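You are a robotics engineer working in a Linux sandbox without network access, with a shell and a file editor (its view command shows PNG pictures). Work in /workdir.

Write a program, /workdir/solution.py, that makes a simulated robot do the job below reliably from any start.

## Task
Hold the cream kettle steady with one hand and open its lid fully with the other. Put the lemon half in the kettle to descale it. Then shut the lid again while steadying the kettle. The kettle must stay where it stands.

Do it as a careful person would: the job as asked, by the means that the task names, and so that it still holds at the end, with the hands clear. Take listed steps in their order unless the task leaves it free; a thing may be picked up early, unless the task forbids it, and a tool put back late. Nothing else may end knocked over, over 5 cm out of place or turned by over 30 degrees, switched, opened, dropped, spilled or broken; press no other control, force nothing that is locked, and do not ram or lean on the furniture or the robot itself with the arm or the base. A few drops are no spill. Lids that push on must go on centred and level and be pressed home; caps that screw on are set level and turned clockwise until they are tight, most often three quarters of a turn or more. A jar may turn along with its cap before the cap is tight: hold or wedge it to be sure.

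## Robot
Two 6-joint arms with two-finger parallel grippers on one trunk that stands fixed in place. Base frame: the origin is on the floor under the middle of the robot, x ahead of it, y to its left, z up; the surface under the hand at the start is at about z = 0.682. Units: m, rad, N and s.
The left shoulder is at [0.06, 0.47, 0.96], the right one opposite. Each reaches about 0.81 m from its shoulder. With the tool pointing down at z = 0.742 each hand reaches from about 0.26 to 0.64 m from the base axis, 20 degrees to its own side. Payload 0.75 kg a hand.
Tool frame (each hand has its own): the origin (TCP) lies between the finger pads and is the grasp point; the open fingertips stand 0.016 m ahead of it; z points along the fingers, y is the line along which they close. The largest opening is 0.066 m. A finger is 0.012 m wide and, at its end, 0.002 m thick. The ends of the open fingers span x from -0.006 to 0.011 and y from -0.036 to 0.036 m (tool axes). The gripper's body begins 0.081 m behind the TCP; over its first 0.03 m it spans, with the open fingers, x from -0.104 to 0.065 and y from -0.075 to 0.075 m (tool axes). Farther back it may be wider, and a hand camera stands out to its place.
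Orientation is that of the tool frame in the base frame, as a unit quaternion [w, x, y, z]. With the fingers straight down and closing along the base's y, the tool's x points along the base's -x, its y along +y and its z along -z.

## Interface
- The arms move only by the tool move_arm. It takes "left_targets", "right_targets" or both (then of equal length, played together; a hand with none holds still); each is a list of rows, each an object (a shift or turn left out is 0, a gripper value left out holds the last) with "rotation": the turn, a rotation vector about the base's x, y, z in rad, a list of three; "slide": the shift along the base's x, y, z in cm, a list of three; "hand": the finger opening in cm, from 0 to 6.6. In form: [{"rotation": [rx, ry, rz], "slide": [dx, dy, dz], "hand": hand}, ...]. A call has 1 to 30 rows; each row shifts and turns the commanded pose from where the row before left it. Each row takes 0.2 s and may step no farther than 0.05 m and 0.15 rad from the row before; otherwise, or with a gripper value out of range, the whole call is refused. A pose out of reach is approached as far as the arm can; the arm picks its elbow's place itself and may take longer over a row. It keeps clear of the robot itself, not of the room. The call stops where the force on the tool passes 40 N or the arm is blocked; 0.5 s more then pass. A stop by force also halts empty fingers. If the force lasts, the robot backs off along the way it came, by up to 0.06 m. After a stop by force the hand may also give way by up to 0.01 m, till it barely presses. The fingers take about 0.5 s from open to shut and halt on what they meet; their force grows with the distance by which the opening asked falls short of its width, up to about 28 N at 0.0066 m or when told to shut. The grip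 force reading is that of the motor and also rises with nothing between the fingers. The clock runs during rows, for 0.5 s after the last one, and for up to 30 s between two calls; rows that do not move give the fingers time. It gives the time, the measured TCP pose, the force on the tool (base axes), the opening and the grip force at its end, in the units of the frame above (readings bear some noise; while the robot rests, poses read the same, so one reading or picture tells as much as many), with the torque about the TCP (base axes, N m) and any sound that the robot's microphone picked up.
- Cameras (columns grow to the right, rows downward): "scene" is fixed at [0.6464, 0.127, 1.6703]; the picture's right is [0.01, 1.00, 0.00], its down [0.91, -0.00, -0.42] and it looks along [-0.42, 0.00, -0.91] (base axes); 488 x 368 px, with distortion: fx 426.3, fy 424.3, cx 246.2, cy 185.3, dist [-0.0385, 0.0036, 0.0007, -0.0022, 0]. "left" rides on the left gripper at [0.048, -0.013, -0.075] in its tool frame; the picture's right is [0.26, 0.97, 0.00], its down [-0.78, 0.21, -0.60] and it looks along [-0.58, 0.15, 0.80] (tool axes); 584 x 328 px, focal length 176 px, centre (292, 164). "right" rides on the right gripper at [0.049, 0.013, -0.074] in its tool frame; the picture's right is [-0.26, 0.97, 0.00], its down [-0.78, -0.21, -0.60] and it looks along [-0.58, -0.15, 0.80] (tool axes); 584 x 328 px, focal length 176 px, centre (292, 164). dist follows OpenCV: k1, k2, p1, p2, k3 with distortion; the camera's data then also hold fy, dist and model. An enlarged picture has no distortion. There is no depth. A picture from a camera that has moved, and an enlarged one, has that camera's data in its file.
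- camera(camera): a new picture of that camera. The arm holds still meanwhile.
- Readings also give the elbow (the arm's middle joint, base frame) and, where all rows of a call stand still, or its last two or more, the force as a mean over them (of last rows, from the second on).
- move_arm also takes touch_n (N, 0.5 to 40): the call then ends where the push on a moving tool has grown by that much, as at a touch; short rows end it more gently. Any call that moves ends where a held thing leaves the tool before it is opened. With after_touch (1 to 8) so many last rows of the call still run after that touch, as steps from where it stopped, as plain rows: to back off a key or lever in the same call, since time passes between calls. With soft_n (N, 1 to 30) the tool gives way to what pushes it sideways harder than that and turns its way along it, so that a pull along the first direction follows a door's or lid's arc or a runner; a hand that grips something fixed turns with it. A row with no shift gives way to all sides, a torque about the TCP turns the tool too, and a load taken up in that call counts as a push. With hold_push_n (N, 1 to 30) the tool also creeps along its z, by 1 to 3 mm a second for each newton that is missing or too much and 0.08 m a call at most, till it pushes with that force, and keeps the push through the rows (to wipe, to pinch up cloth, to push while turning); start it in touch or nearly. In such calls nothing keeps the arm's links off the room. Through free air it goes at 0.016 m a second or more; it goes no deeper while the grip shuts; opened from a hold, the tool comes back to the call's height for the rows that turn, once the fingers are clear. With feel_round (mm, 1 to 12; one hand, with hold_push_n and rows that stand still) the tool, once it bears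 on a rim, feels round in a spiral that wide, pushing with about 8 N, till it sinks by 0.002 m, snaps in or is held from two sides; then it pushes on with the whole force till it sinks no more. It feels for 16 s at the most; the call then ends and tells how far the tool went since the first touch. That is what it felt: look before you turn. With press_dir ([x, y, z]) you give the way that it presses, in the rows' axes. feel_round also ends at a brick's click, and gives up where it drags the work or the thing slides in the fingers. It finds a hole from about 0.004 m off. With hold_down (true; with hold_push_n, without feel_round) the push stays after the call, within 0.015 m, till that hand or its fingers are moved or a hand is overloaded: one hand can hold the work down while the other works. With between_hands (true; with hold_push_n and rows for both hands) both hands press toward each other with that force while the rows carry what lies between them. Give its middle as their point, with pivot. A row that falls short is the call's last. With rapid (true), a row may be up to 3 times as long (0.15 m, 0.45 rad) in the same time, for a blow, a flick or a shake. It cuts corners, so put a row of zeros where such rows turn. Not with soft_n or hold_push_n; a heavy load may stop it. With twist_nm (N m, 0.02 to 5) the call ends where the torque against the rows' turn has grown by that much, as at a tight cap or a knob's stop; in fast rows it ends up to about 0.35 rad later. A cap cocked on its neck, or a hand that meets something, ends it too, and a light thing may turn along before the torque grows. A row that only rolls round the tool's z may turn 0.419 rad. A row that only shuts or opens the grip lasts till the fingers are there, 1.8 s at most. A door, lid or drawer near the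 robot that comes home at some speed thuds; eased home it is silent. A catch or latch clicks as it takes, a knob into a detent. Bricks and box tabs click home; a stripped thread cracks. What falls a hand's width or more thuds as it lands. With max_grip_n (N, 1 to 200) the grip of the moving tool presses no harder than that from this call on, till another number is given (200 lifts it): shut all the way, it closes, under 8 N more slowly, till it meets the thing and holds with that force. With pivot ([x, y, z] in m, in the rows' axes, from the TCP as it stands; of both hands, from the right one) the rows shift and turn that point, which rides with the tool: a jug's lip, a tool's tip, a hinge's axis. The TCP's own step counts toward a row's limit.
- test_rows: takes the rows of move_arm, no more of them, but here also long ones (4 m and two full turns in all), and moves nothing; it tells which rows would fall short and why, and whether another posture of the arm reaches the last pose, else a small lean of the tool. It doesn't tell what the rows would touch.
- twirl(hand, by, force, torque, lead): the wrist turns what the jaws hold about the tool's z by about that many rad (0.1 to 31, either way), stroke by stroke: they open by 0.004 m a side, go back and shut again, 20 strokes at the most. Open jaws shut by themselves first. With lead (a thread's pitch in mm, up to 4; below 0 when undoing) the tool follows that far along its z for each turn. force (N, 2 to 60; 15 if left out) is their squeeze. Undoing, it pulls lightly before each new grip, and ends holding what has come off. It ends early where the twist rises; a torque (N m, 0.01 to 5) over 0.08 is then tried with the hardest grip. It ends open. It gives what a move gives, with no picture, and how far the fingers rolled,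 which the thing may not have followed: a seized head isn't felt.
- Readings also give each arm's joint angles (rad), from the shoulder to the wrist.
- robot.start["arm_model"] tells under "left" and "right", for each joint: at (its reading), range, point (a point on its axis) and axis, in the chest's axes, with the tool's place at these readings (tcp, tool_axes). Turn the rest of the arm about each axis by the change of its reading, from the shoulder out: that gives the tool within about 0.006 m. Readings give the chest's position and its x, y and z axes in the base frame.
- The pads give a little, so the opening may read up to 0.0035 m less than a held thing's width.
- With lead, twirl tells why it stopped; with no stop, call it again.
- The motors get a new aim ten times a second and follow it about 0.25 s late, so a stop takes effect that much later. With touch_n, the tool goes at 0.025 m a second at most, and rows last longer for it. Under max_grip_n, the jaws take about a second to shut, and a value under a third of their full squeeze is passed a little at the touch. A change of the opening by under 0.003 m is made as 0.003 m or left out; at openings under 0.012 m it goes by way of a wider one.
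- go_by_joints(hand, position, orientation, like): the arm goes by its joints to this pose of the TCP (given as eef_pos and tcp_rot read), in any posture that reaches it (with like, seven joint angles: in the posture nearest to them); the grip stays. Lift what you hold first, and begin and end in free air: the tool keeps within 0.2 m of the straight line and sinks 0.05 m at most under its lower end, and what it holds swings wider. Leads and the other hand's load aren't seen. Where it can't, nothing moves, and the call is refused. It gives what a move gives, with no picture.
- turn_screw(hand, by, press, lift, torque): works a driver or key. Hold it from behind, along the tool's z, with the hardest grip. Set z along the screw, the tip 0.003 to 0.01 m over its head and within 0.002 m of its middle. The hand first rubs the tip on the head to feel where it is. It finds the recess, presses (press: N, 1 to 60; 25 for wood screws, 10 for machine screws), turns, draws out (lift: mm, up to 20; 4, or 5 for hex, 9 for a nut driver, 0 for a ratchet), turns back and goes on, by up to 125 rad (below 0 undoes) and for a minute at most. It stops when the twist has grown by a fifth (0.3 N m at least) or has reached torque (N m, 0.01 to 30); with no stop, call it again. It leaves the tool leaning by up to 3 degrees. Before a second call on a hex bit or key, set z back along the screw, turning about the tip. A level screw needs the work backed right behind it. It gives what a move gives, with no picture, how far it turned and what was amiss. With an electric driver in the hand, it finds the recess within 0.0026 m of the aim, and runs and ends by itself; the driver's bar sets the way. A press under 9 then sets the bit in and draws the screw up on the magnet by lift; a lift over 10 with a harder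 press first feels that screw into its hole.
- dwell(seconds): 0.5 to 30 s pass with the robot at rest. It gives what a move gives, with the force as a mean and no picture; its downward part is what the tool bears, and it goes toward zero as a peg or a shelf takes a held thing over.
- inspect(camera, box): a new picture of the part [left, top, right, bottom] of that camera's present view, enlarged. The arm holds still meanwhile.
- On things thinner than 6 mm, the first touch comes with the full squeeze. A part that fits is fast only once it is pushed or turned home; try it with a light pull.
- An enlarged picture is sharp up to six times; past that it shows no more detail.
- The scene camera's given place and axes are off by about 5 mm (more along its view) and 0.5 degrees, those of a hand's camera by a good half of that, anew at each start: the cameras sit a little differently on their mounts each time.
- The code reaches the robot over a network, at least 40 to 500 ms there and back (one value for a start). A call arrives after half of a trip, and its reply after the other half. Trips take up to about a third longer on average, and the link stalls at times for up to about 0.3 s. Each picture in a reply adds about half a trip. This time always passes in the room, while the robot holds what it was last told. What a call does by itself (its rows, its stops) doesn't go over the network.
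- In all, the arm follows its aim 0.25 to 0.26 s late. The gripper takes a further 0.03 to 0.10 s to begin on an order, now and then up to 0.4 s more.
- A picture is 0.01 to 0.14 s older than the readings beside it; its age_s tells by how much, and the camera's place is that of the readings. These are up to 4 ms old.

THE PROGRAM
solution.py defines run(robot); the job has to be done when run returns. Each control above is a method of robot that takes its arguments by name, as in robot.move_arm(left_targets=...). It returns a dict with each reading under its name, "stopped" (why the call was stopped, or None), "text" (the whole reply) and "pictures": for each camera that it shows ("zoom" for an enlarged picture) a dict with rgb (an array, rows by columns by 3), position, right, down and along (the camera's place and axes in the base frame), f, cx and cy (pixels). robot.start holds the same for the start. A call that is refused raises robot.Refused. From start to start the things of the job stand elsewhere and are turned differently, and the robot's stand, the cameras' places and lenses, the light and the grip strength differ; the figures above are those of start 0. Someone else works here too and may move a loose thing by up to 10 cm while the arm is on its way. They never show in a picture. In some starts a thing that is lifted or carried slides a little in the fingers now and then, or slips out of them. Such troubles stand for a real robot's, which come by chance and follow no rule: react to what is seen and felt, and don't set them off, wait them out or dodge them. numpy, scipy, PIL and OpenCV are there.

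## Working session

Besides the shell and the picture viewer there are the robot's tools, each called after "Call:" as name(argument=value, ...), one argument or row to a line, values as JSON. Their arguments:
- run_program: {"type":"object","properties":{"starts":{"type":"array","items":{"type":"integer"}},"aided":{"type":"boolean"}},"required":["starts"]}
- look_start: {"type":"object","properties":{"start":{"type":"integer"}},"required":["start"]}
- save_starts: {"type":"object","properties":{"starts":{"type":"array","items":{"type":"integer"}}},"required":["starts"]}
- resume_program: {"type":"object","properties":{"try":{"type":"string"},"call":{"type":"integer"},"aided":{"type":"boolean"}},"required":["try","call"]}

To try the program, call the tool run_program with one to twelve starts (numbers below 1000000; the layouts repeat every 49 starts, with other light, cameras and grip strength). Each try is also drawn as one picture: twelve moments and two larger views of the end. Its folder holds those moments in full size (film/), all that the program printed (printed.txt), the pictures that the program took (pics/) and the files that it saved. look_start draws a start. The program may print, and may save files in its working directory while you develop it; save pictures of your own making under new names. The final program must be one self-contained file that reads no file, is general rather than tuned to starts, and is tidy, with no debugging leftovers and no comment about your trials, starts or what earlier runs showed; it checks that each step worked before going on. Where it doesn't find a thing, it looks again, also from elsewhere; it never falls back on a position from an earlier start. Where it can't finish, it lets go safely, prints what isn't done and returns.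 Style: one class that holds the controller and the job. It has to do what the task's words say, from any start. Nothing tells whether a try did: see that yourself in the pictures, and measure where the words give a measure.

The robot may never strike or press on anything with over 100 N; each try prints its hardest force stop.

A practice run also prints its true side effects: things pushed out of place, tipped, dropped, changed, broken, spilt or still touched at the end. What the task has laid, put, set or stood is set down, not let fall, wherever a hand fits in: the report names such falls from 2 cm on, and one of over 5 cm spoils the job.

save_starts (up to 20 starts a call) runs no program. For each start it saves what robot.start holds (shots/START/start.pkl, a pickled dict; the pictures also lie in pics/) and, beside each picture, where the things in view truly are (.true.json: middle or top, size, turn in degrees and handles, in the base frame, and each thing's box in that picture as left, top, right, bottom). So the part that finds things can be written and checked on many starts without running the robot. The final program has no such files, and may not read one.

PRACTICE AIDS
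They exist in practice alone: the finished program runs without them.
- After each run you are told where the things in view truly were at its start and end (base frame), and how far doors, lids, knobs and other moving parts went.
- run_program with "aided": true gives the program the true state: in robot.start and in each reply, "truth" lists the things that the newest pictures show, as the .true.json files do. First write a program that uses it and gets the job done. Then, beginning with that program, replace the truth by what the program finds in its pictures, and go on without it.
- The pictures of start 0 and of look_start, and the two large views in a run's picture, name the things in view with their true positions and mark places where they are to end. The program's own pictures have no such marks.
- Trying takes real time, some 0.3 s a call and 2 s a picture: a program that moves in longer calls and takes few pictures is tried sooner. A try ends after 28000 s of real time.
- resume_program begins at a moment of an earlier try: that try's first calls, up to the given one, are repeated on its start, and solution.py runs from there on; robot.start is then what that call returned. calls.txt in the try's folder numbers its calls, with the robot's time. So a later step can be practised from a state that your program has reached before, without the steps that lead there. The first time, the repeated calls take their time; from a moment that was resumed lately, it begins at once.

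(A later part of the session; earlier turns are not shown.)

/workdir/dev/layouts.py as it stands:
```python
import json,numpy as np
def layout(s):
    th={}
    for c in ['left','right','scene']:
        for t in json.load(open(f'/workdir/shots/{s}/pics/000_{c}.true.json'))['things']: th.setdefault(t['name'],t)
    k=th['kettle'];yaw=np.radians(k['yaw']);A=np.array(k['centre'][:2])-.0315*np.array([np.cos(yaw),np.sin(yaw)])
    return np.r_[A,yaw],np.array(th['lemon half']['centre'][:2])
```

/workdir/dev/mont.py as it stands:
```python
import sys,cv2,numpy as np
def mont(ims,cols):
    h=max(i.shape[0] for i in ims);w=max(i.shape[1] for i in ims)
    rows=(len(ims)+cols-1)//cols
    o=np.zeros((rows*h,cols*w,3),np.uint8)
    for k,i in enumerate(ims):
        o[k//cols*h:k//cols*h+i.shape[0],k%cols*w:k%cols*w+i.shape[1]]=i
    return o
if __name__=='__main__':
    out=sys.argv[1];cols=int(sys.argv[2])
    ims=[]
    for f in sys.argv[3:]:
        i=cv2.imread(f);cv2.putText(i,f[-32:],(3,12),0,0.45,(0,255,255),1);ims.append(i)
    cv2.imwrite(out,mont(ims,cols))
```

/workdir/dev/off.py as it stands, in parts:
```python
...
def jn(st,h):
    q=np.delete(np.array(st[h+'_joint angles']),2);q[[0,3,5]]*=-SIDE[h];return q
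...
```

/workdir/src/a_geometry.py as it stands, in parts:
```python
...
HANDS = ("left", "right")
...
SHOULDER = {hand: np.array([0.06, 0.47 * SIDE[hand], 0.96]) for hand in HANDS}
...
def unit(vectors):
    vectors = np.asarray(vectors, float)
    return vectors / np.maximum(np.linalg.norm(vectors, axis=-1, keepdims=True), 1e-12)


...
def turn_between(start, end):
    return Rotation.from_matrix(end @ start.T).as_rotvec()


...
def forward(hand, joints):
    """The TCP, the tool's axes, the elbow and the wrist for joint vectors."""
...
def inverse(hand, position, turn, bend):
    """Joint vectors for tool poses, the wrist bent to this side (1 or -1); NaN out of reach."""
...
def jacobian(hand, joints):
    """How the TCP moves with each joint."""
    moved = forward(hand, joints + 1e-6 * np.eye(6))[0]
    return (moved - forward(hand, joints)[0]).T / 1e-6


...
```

View /tmp/m.png

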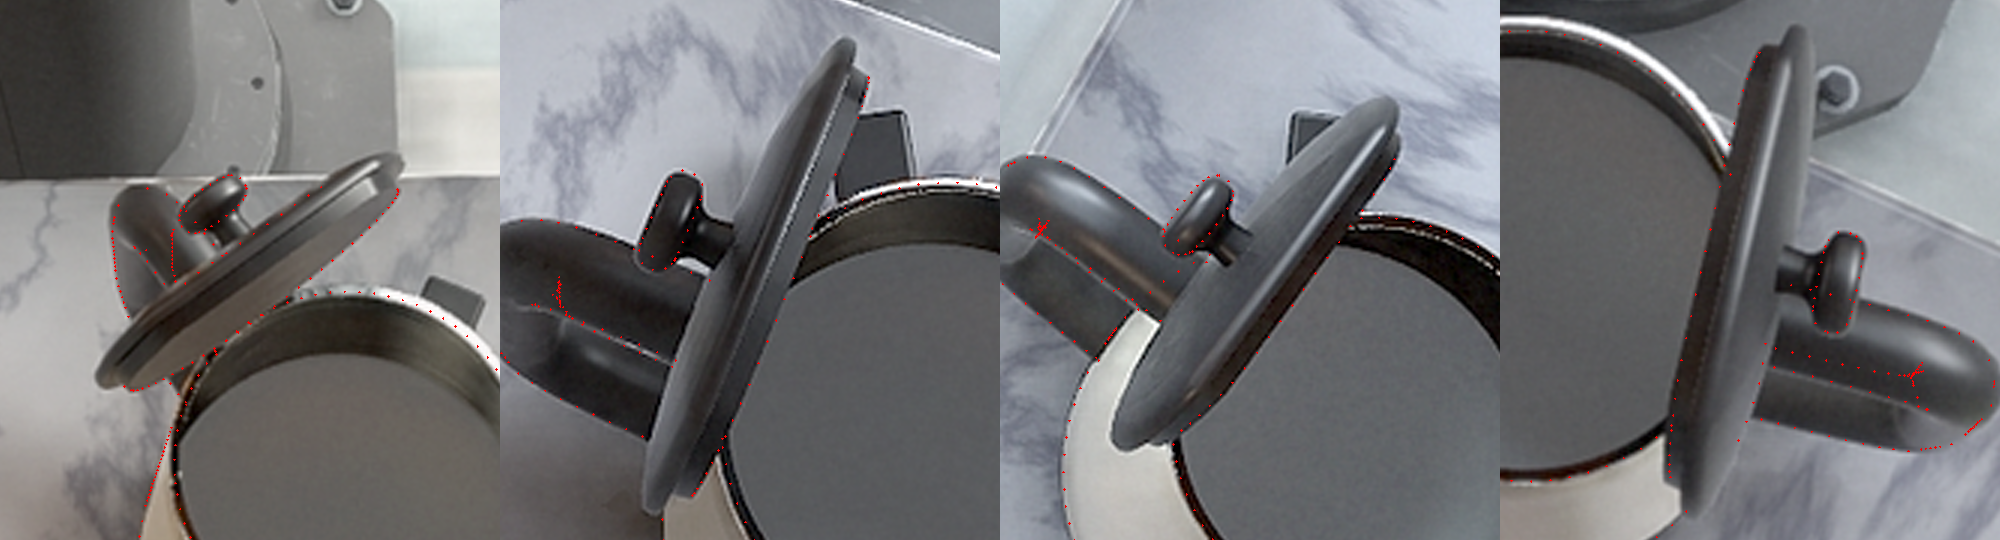

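```bash
cd /workdir/dev; cat > t_fk.py <<'E'
from off import *
for s in range(8):
    st=pickle.load(open(f'../shots/{s}/start.pkl','rb'))
    for h in HANDS:
        q=jn(st,h);p,R=forward(h,q)[:2];Rt=Rotation.from_quat(np.roll(st[h+'_tcp_rot'],-1)).as_matrix()
        qi=inverse(h,np.array(st[h+'_eef_pos']),Rt,np.sign(q[4]))
        print(s,h[0],np.round((p-st[h+'_eef_pos'])*1e3,1),np.round(turn_between(Rt,R)*1e3,1),np.round((q-qi)*1e3,1),st['chest position'],st[h+'_joint angles'])
print(st.keys())
E
python t_fk.py; python - <<'E'
import pickle,numpy as np
np.set_printoptions(precision=1,suppress=True)
r=pickle.load(open('/workdir/runs/018_start0/rec.pkl','rb'))
print([np.round(x['q']['left']*1e3) for x in r[4:16]])
E
```

```text
0 l [ 0.5 -0.7  0. ] [ 0.3  2.3 -1. ] [ 0.1  4.  -4.4 -1.2  2.4  0.8] [-0.0001, 0.0001, 0.9599] [0.651, -0.11, 0.0, 1.497, 0.0, 1.765, 0.648]
0 r [ 0.5  0.4 -0.7] [ 0.2  0.3 -0. ] [-0.7  2.5 -1.7  0.3 -0.8 -0.6] [-0.0001, 0.0001, 0.9599] [1.084, 0.506, 0.0, 0.834, 0.0, 1.815, 1.082]
1 l [ 0.7 -0.3 -0.3] [-0.8 -1.9 -0. ] [ 0.3  1.  -0.2  1.  -2.6  0.4] [-0.0, -0.0, 0.9598] [0.871, 0.101, 0.0, 1.347, 0.0, 1.703, 0.869]
1 r [-0.6  0.2  0.3] [0.3 0.6 1. ] [ 1.  -0.3 -0.6  0.7  0.9  0.1] [-0.0, -0.0, 0.9598] [1.059, 0.319, 0.0, 1.127, 0.0, 1.709, 1.058]
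2 l [ 0.5 -0.5 -0.3] [-1.  -0.8 -1. ] [ 0.3  1.4 -0.9  0.2 -1.8  1.3] [0.0, 0.0002, 0.9602] [1.045, 0.192, 0.0, 1.309, 0.0, 1.651, 1.044]
2 r [ 0.1  0.5 -0.5] [0.3 0.6 2. ] [-0.   1.6 -0.8  0.7 -0.8 -1.9] [0.0, 0.0002, 0.9602] [1.058, 0.307, 0.0, 1.148, 0.0, 1.7, 1.056]
3 l [-0.1 -0.2  0. ] [ 1.6  1.9 -2. ] [-0.3  2.  -2.9 -0.4  3.3  1.7] [-0.0002, -0.0, 0.96] [0.883, 0.173, 0.0, 1.335, 0.0, 1.646, 0.881]
3 r [-0.   0.4 -0.2] [-1.3  0.2  2. ] [ 0.7  2.2 -2.6 -0.5  1.6 -1.3] [-0.0002, -0.0, 0.96] [1.054, 0.265, 0.0, 1.206, 0.0, 1.679, 1.052]
4 l [ 0.3 -0.3  0.1] [-2.   0.4  0.7] [ 0.8  1.2 -1.7 -2.1  0.2 -0.2] [0.0, 0.0001, 0.9599] [0.375, -0.075, 0.0, 1.492, 0.002, 1.735, 0.374]
4 r [-0.3  0.6 -0.4] [ 0.8 -0.4  0.8] [ 1.1 -0.1  1.6 -0.  -2.4  0.2] [0.0, 0.0001, 0.9599] [1.112, 0.75, 0.0, 0.398, 0.002, 2.007, 1.11]
5 l [-0.1 -0.2 -0.4] [ 2.   0.9 -2.2] [-0.4  1.9 -1.4  0.2  1.7  1.8] [0.0001, -0.0001, 0.9599] [1.047, 0.22, 0.0, 1.272, 0.002, 1.66, 1.045]
5 r [-0.2  0.5 -0.5] [-0.9  3.4  0.2] [-0.3  3.  -2.7  2.5  2.2 -0.3] [0.0001, -0.0001, 0.9599] [1.051, 0.25, 0.0, 1.229, 0.002, 1.674, 1.047]
6 l [-0.  -0.1  0.1] [-1.5  0.3 -1. ] [ 0.5 -0.1 -0.2 -1.5 -0.2  1.2] [-0.0001, -0.0001, 0.96] [0.497, -0.072, 0.0, 1.429, 0.0, 1.794, 0.494]
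6 r [-0.   0.7 -0.4] [1.  0.5 1.8] [ 0.3  3.4 -4.7  1.   0.6 -1. ] [-0.0001, -0.0001, 0.96] [1.108, 0.716, 0.0, 0.464, 0.002, 1.977, 1.107]
7 l [-0.1 -0.4 -0.5] [ 1.   2.2 -2.1] [-0.4  2.4 -1.5 -1.   1.3  1.7] [0.0001, -0.0001, 0.96] [0.873, 0.106, 0.0, 1.426, 0.002, 1.623, 0.871]
7 r [ 0.4 -0.  -0.2] [-1.5  1.4 -0. ] [-1.1  2.5 -3.2  0.5  2.7 -1. ] [0.0001, -0.0001, 0.96] [1.073, 0.426, 0.0, 0.965, 0.0, 1.766, 1.073]
dict_keys(['stopped', 'text', 'time', 'left_eef_pos', 'left_tcp_rot', 'left_ft_force', 'left_wrist_torque', 'left_finger_gap', 'left_grasp_force', 'left_joint angles', 'left_elbow', 'right_eef_pos', 'right_tcp_rot', 'right_ft_force', 'right_wrist_torque', 'right_finger_gap', 'right_grasp_force', 'right_joint angles', 'right_elbow', 'chest position', 'chest axes', 'pictures', 'arm_model'])
[array([-110., -560., 1990.,   30., 1443., -108.]), array([-110., -560., 1990.,   30., 1443., -108.]), array([-110., -560., 1990.,   30., 1442., -108.]), array([-110., -560., 1990.,   30., 1442., -108.]), array([-110., -560., 1990.,   30., 1442., -108.]), array([-110., -562., 1990.,   30., 1442., -108.]), array([-110., -562., 1990.,   30., 1442., -108.]), array([-110., -562., 1991.,   30., 1442., -108.]), array([-227., -169., 1840., -295., 1269.,  649.]), array([-346.,  230., 1667., -627., 1098., 1414.]), array([-415.,  321., 1700., -707.,  913., 1443.]), array([-445.,  375., 1679., -733.,  862., 1461.])]
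```

```bash
cd /workdir/dev; cat > fric2.py <<'E'
from off import *
rows=[]
for f in sys.argv[1:]:
    rec=pickle.load(open(f'../runs/{f}/rec.pkl','rb'))
    for a,b in zip(rec,rec[1:]):
        if b['ctx'] and (b['ctx'][0]=='swing' or b['ctx'][2]==0.015) and not b['st']:
            h=b['ctx'][1]
            if h in b['held']: continue
            p,R,el,wr=forward(h,b['q'][h]);S=SHOULDER[h];d=unit((wr-S)*[1,1,0])
            tau2=((el-S)@d*1.0+(wr-S)@d*.8+(p-.1*R[:,2]-S)@d*.9); tau3=((wr-el)@d*.8+(p-.1*R[:,2]-el)@d*.9)
            rows.append((f,h,b['ctx'][0],b['q'][h]-a['q'][h],b['aim'][h]-b['q'][h],tau2,tau3,np.hypot(R[0,2],R[1,2]),b['q'][h]))
for kind in('swing','drive'):
  print(kind)
  for j in range(6):
    r=[x for x in rows if abs(x[3][j])>.008 and x[2]==kind]
    s=np.sign([x[3][j] for x in r]);e=np.array([x[4][j] for x in r])*1e3;t=np.array([x[[7,5,6,7,7,7][j]] for x in r]);tm=t.mean();t=t-tm
    A=np.c_[np.ones(len(r)),s,t,s*t];c=np.linalg.lstsq(A,e,rcond=None)[0];res=e-A@c
    per={}
    for x,ss,rr in zip(r,s,res): per.setdefault(x[0][-2:]+x[1][0],[]).append(ss*rr)
    print(j,len(r),'tm %.2f sd %.2f'%(tm,t.std()),np.round(c,1),'rms %.1f'%res.std(),{k:round(float(np.mean(v)),1) for k,v in per.items()})
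E
python fric2.py 018_start0 018_start6 018_start7
```

```text
swing
0 168 tm 0.58 sd 0.32 [-0.2  3.5 -0.5 -0.9] rms 1.8 {'t0r': -0.2, 't0l': -0.7, 't6r': -0.1, 't6l': -0.2, 't7l': 2.8, 't7r': 0.5}
1 170 tm 0.63 sd 0.24 [-18.   16.7 -24.2  10.9] rms 1.7 {'t0r': -0.3, 't0l': -0.0, 't6r': -0.7, 't6l': 0.7, 't7l': 0.2, 't7r': 0.1}
2 152 tm 0.50 sd 0.06 [ -4.7   8.8 -17.4  -3.8] rms 2.2 {'t0r': -0.8, 't0l': 1.0, 't6r': 0.1, 't6l': -0.9, 't7l': -0.5, 't7r': 0.8}
3 162 tm 0.59 sd 0.31 [ 3.6  7.6 12.8 15.6] rms 20.0 {'t0r': -5.1, 't0l': 2.0, 't6r': -6.1, 't6l': 9.3, 't7l': 3.2, 't7r': -1.4}
4 167 tm 0.58 sd 0.32 [-0.7  5.3  0.5  0.5] rms 3.1 {'t0r': -0.6, 't0l': 0.0, 't6r': -1.7, 't6l': 2.3, 't7l': -1.1, 't7r': -0.2}
5 167 tm 0.58 sd 0.32 [ -4.2   8.4 -14.1  17.3] rms 20.0 {'t0r': -4.9, 't0l': -0.4, 't6r': -7.6, 't6l': 9.7, 't7l': 2.3, 't7r': 0.9}
drive
0 87 tm 0.74 sd 0.30 [-1.2  3.5 -1.3  2.7] rms 3.4 {'t0r': 0.2, 't0l': 0.0, 't6r': -1.2, 't6l': 1.2, 't7r': -0.3, 't7l': 1.3}
1 103 tm 0.98 sd 0.12 [-19.5  15.1  -6.9  -9.3] rms 8.4 {'t0r': 3.2, 't0l': 0.4, 't6r': -1.6, 't6l': -1.4, 't7r': 0.3, 't7l': -5.3}
2 118 tm 0.41 sd 0.06 [ -3.    9.1 -33.5 -20.9] rms 6.0 {'t0r': -0.2, 't0l': -1.0, 't6r': 0.9, 't6l': -2.5, 't7r': 1.2, 't7l': 0.6}
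3 97 tm 0.71 sd 0.32 [-0.5  3.1 -1.2  1.9] rms 7.8 {'t0r': -3.2, 't0l': 2.0, 't6r': -2.5, 't6l': 7.3, 't7r': -0.7, 't7l': -1.2}
4 119 tm 0.60 sd 0.36 [-1.2  4.3  8.4 -0.2] rms 5.6 {'t0r': 0.8, 't0l': 0.7, 't6r': 0.6, 't6l': -3.0, 't7r': 0.0, 't7l': 1.0}
5 125 tm 0.62 sd 0.35 [ 1.4  2.3 -2.7 -0.8] rms 9.7 {'t0r': -2.3, 't0l': -0.8, 't6r': 2.2, 't6l': 0.8, 't7r': -0.1, 't7l': 2.9}
```

```bash
cd /workdir/dev; cat > fric3.py <<'E'
from off import *
np.set_printoptions(precision=0,suppress=True)
for f in sys.argv[1:2]:
    rec=pickle.load(open(f'../runs/{f}/rec.pkl','rb'));n=0
    for a,b in zip(rec,rec[1:]):
        if b['ctx'] and not b['st']:
            h=b['ctx'][1]
            p,R,el,wr=forward(h,b['q'][h]);S=SHOULDER[h];d=unit((wr-S)*[1,1,0])
            t2=((el-S)@d*1.0+(wr-S)@d*.8+(p-.1*R[:,2]-S)@d*.9); t3=((wr-el)@d*.8+(p-.1*R[:,2]-el)@d*.9)
            bias=np.array([0,-18-24.2*(t2-.63),-4.7-17*(t3-.5),0,-.7,0]);band=np.array([3.5,16.7+10.9*(t2-.63),8.8,3,5.3,3])
            dq=(b['q'][h]-a['q'][h])*1e3;e=(b['aim'][h]-b['q'][h])*1e3;r=e-bias-np.sign(dq)*band
            r=np.where(np.abs(dq)>3,r,0);n+=1
            dp=jacobian(h,b['q'][h])@r
            if 8<n<62: print('%4.0f'%b['t'],h[0],b['ctx'][0][0],b['ctx'][2],'dq',' '.join('%4.0f'%x for x in dq),' r',' '.join('%3.0f'%x for x in r),' mm',np.round(dp,0))
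E
python fric3.py 018_start7
```

```text
  28 r d 0.015 dq   28   92 -159   -5  -77   59  r  -0   0  -1   3   3   2  mm [0. 0. 1.]
  30 r d 0.004 dq    0    0    0   -3    0    4  r   0   0   0   3   0  -2  mm [ 0. -0.  0.]
  33 l s 0 dq -417  392 -198  155 -180 -414  r  -5  -1   3   5  -2  -3  mm [-1. -1. -1.]
  34 l s 0 dq -430  393 -205  161 -189 -419  r  -1   1  -0   8  -0  -5  mm [1. 0. 0.]
  36 l d 0.015 dq   25   96   38   61 -141  -38  r   1  -2   0   1  -5  -2  mm [ 1. -1.  1.]
  38 l d 0.015 dq   21   59    2    7  -68  -19  r  -3  -7   0   7  -5  -8  mm [ 0. -2.  4.]
  39 l d 0.015 dq   -4   -1  -14   11  -11  -13  r  -3   0   5   2   7  -2  mm [-2.  1. -2.]
  40 l d 0.015 dq   -2   -5   15  -11   21   18  r   0  -3   6   6  -2  -8  mm [-0.  1. -0.]
  40 l d 0.015 dq    6   -2  -12    5   -7  -16  r  -2   0  10   8  -6 -10  mm [-1.  1. -3.]
  41 l d 0.015 dq   -6    2   26   11  -17    2  r  -0   0  -3  -2   8   0  mm [-0.  0.  1.]
  44 l d 0.004 dq    0    0  -17  -11   24   10  r   0   0   5  17 -24 -11  mm [ 3. -2.  0.]
  45 l d 0.004 dq    0   -2   -2   -2   -2    2  r   0   0   0   0   0   0  mm [0. 0. 0.]
  45 r d 0.004 dq    0    0    0    0    0    0  r   0   0   0   0   0   0  mm [0. 0. 0.]
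  50 l d 0.008 dq -162 -246  190   34  104 -167  r   2   2   4  -3   1   7  mm [-0.  2. -2.]
  50 l d 0.004 dq    0   -2    2    0   -1    0  r   0   0   0   0   0   0  mm [0. 0. 0.]
  54 l d 0.015 dq  -82 -139 -110  -41  260   40  r  -3   4  -7   4  11  -4  mm [-0. -0.  1.]
  59 l s 0 dq  518 -250  136 -172  104  502  r   1  -1   1   0  -4   3  mm [1. 0. 0.]
  60 l s 0 dq  517 -290  143 -168  100  503  r   7   0  -1  -6  -0   8  mm [0. 1. 0.]
  62 r d 0.004 dq   -1    0    0   -2    2    2  r   0   0   0   0   0   0  mm [0. 0. 0.]
  66 r d 0.015 dq  -68 -246  393   21  131  -95  r   1   1   1  -5   6   4  mm [-1.  0.  0.]
  69 r s 0 dq -345 -157  135    5    0   -7  r  -2   0  -1  -8   0  10  mm [0. 0. 0.]
  71 r s 0 dq   47    0  -84 -853   40 -127  r  -1   0   2   5  -0   2  mm [ 0. -0. -0.]
  72 r s 0 dq   54   33  -96 -838   47 -136  r   0  -1  -1  -4  -3   3  mm [1. 0. 1.]
  74 r s 0 dq   56   35  -98 -845   42 -133  r  -1  -1  -2  -5  -1   1  mm [1. 0. 1.]
  76 r d 0.015 dq  -13  127  -43  -17  -80  -17  r   3   1  -3  -5   2   7  mm [0. 1. 0.]
  77 r d 0.015 dq   13   86  -28  -11  -52   24  r  -4   0  -2   7   3  -3  mm [ 1. -0.  0.]
  79 r d 0.015 dq  -13   24   -7   25  -19  -29  r   1   9  -2  -5  -7   4  mm [ 0. -0. -4.]
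  80 r d 0.015 dq    7    2    0  -25   -6   17  r   0   0   0   3 -10   6  mm [1. 2. 0.]
  80 r d 0.015 dq   -5    0   -2   18   -5   -5  r   3   0   0  -2  -9   1  mm [0. 2. 0.]
  81 r d 0.015 dq    4    0    0  -11    2    3  r   4   0   0   0   0   0  mm [-1.  1.  0.]
  82 r d 0.015 dq    0    0    2    0    0    0  r   0   0   0   0   0   0  mm [0. 0. 0.]
  90 r d 0.015 dq    7 -192   65    5  178    7  r  -1   1  -3  -1  -3  -7  mm [2. 1. 0.]
  91 r d 0.015 dq  -12  -40  -14  -12    2   -9  r   3  -0  -4   5   0   1  mm [-1.  2.  1.]
  93 r s 0 dq -374 -511  103  -11  339   51  r  -2   0   0   3   2   5  mm [-0. -0. -0.]
  94 r s 0 dq -379 -559  106  -12  349   63  r  -2  -2   2   4  -2   0  mm [-0.  0. -0.]
  98 r s 0 dq  376  534  -78   18 -344  -55  r   2   2  -5  -5   3   7  mm [1. 0. 0.]
 100 r s 0 dq  382  538  -98   17 -349  -48  r   2   3  -5  -6   6   5  mm [ 0.  0. -0.]
 101 r d 0.015 dq    3  127  -47   -9  -96    0  r   1   3  -4  -5  -0   0  mm [ 1.  1. -0.]
 103 r d 0.015 dq    4   75  -21    0  -65   17  r  -3   3  -3   0   1  -2  mm [ 1. -1. -1.]
 104 r d 0.015 dq  -12   26  -14   11  -12  -24  r   3   9   5  -9 -14   0  mm [-1. -1. -5.]
 105 r d 0.015 dq    5   -3   11  -14  -23   10  r   6  60   6  -6  -6   4  mm [-13. -12. -28.]
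 106 r d 0.015 dq    0    3   -6    2    9  -14  r   0  25   5   0  -6  10  mm [ -5.  -6. -12.]
 106 r d 0.015 dq   -2   -3    6    3  -10   -5  r   0  75   6  -0   1  39  mm [-14. -17. -36.]
 107 r d 0.015 dq    2    5  -11   -3   22   30  r   0  38  10   9 -11  20  mm [ -8.  -9. -19.]
 116 r d 0.015 dq   15 -189   64    3  176   26  r  -2   0   3   1  -7  -8  mm [ 1. -0. -1.]
 117 r d 0.015 dq  -19  -47  -14   -5    4  -40  r   2   5  -2   1  -6  -0  mm [-0.  1. -2.]
 119 r s 0 dq -377 -508  103  -14  335   51  r   0  -1   1   4  -1  -1  mm [-1.  1.  0.]
 120 r s 0 dq -377 -562  110  -12  338   52  r  -3  -0   0   3  -0   1  mm [-0. -0. -0.]
 124 r s 0 dq  375  538  -82   17 -340  -52  r   2  -0  -2  -4   1   4  mm [0. 0. 1.]
 125 r s 0 dq  383  539  -99   11 -347  -44  r  -1   0  -2   1   2  -2  mm [0. 0. 0.]
 127 r d 0.015 dq    1  119  -39    0  -94   -8  r   0   3   0   0  -9   0  mm [ 1.  1. -1.]
 128 r d 0.015 dq    4   77  -17    0  -72   15  r  -4   3  -1   0  -5  -6  mm [ 2. -1. -1.]
 130 r d 0.015 dq   -9   22   -4    5  -26  -19  r   0  14  -5  -0  -5  -6  mm [-0. -0. -5.]
```

```bash
cd /workdir; df -h . | tail -1; python - <<'E'
import json,glob
for s in (0,7,30,12):
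    f=glob.glob(f'shots/{s}/pics/*scene.true.json')[0]
    d=json.load(open(f)); d=d if isinstance(d,list) else d.get('things',d)
    for t in d:
        if 'lemon' in t['name'] or (s==0 and 'kettle' in t['name']): print(s,t)
E
python dev/mont.py /tmp/m.png 3 runs/018_start7/v14.jpg runs/018_start7/v15.jpg runs/018_start7/v16.jpg runs/017_start30/v35.jpg runs/017_start30/v36.jpg runs/017_start30/v37.jpg
```

```text
/dev/vda        252G  2.1G   80G   3% /
0 {'name': 'kettle', 'centre': [0.421, 0.137, 0.78], 'size': [0.219, 0.156, 0.196], 'yaw': -147.0, 'tilt': 0, 'foot_top_z': [0.682, 0.878], 'handles': [[0.342, 0.086, 0.795]], 'box': [221, 217, 293, 321]}
0 {'name': 'kettle lid', 'centre': [0.444, 0.152, 0.881], 'handles': [[0.458, 0.161, 0.904]], 'moves': 'turns', 'axis': [0.54, -0.84, 0.0], 'pivot': [0.395, 0.121, 0.881], 'now': -0.0, 'shut_open': [0.0, 82.0], 'box': [229, 234, 292, 296]}
0 {'name': 'lemon half', 'centre': [0.467, -0.033, 0.695], 'size': [0.053, 0.053, 0.026], 'yaw': 85.0, 'tilt': 0, 'foot_top_z': [0.682, 0.708], 'box': [166, 285, 189, 308]}
0 {'name': 'kettle switch', 'centre': [0.348, 0.205, 0.704], 'handles': [[0.343, 0.207, 0.708]], 'moves': 'turns', 'axis': [-0.46, -0.89, 0.0], 'pivot': [0.383, 0.187, 0.704], 'now': -0.0, 'shut_open': [0.0, 14.0], 'box': [274, 235, 286, 245]}
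7 {'name': 'lemon half', 'centre': [0.343, -0.124, 0.695], 'size': [0.053, 0.053, 0.026], 'yaw': -176.0, 'tilt': 0, 'foot_top_z': [0.682, 0.708], 'box': [220, 265, 245, 290]}
30 {'name': 'lemon half', 'centre': [0.341, -0.104, 0.695], 'size': [0.053, 0.053, 0.026], 'yaw': -149.0, 'tilt': 0, 'foot_top_z': [0.682, 0.708], 'box': [163, 242, 188, 267]}
12 {'name': 'lemon half', 'centre': [0.533, -0.156, 0.695], 'size': [0.053, 0.053, 0.026], 'yaw': 130.0, 'tilt': 0, 'foot_top_z': [0.682, 0.708], 'box': [238, 283, 261, 307]}
```

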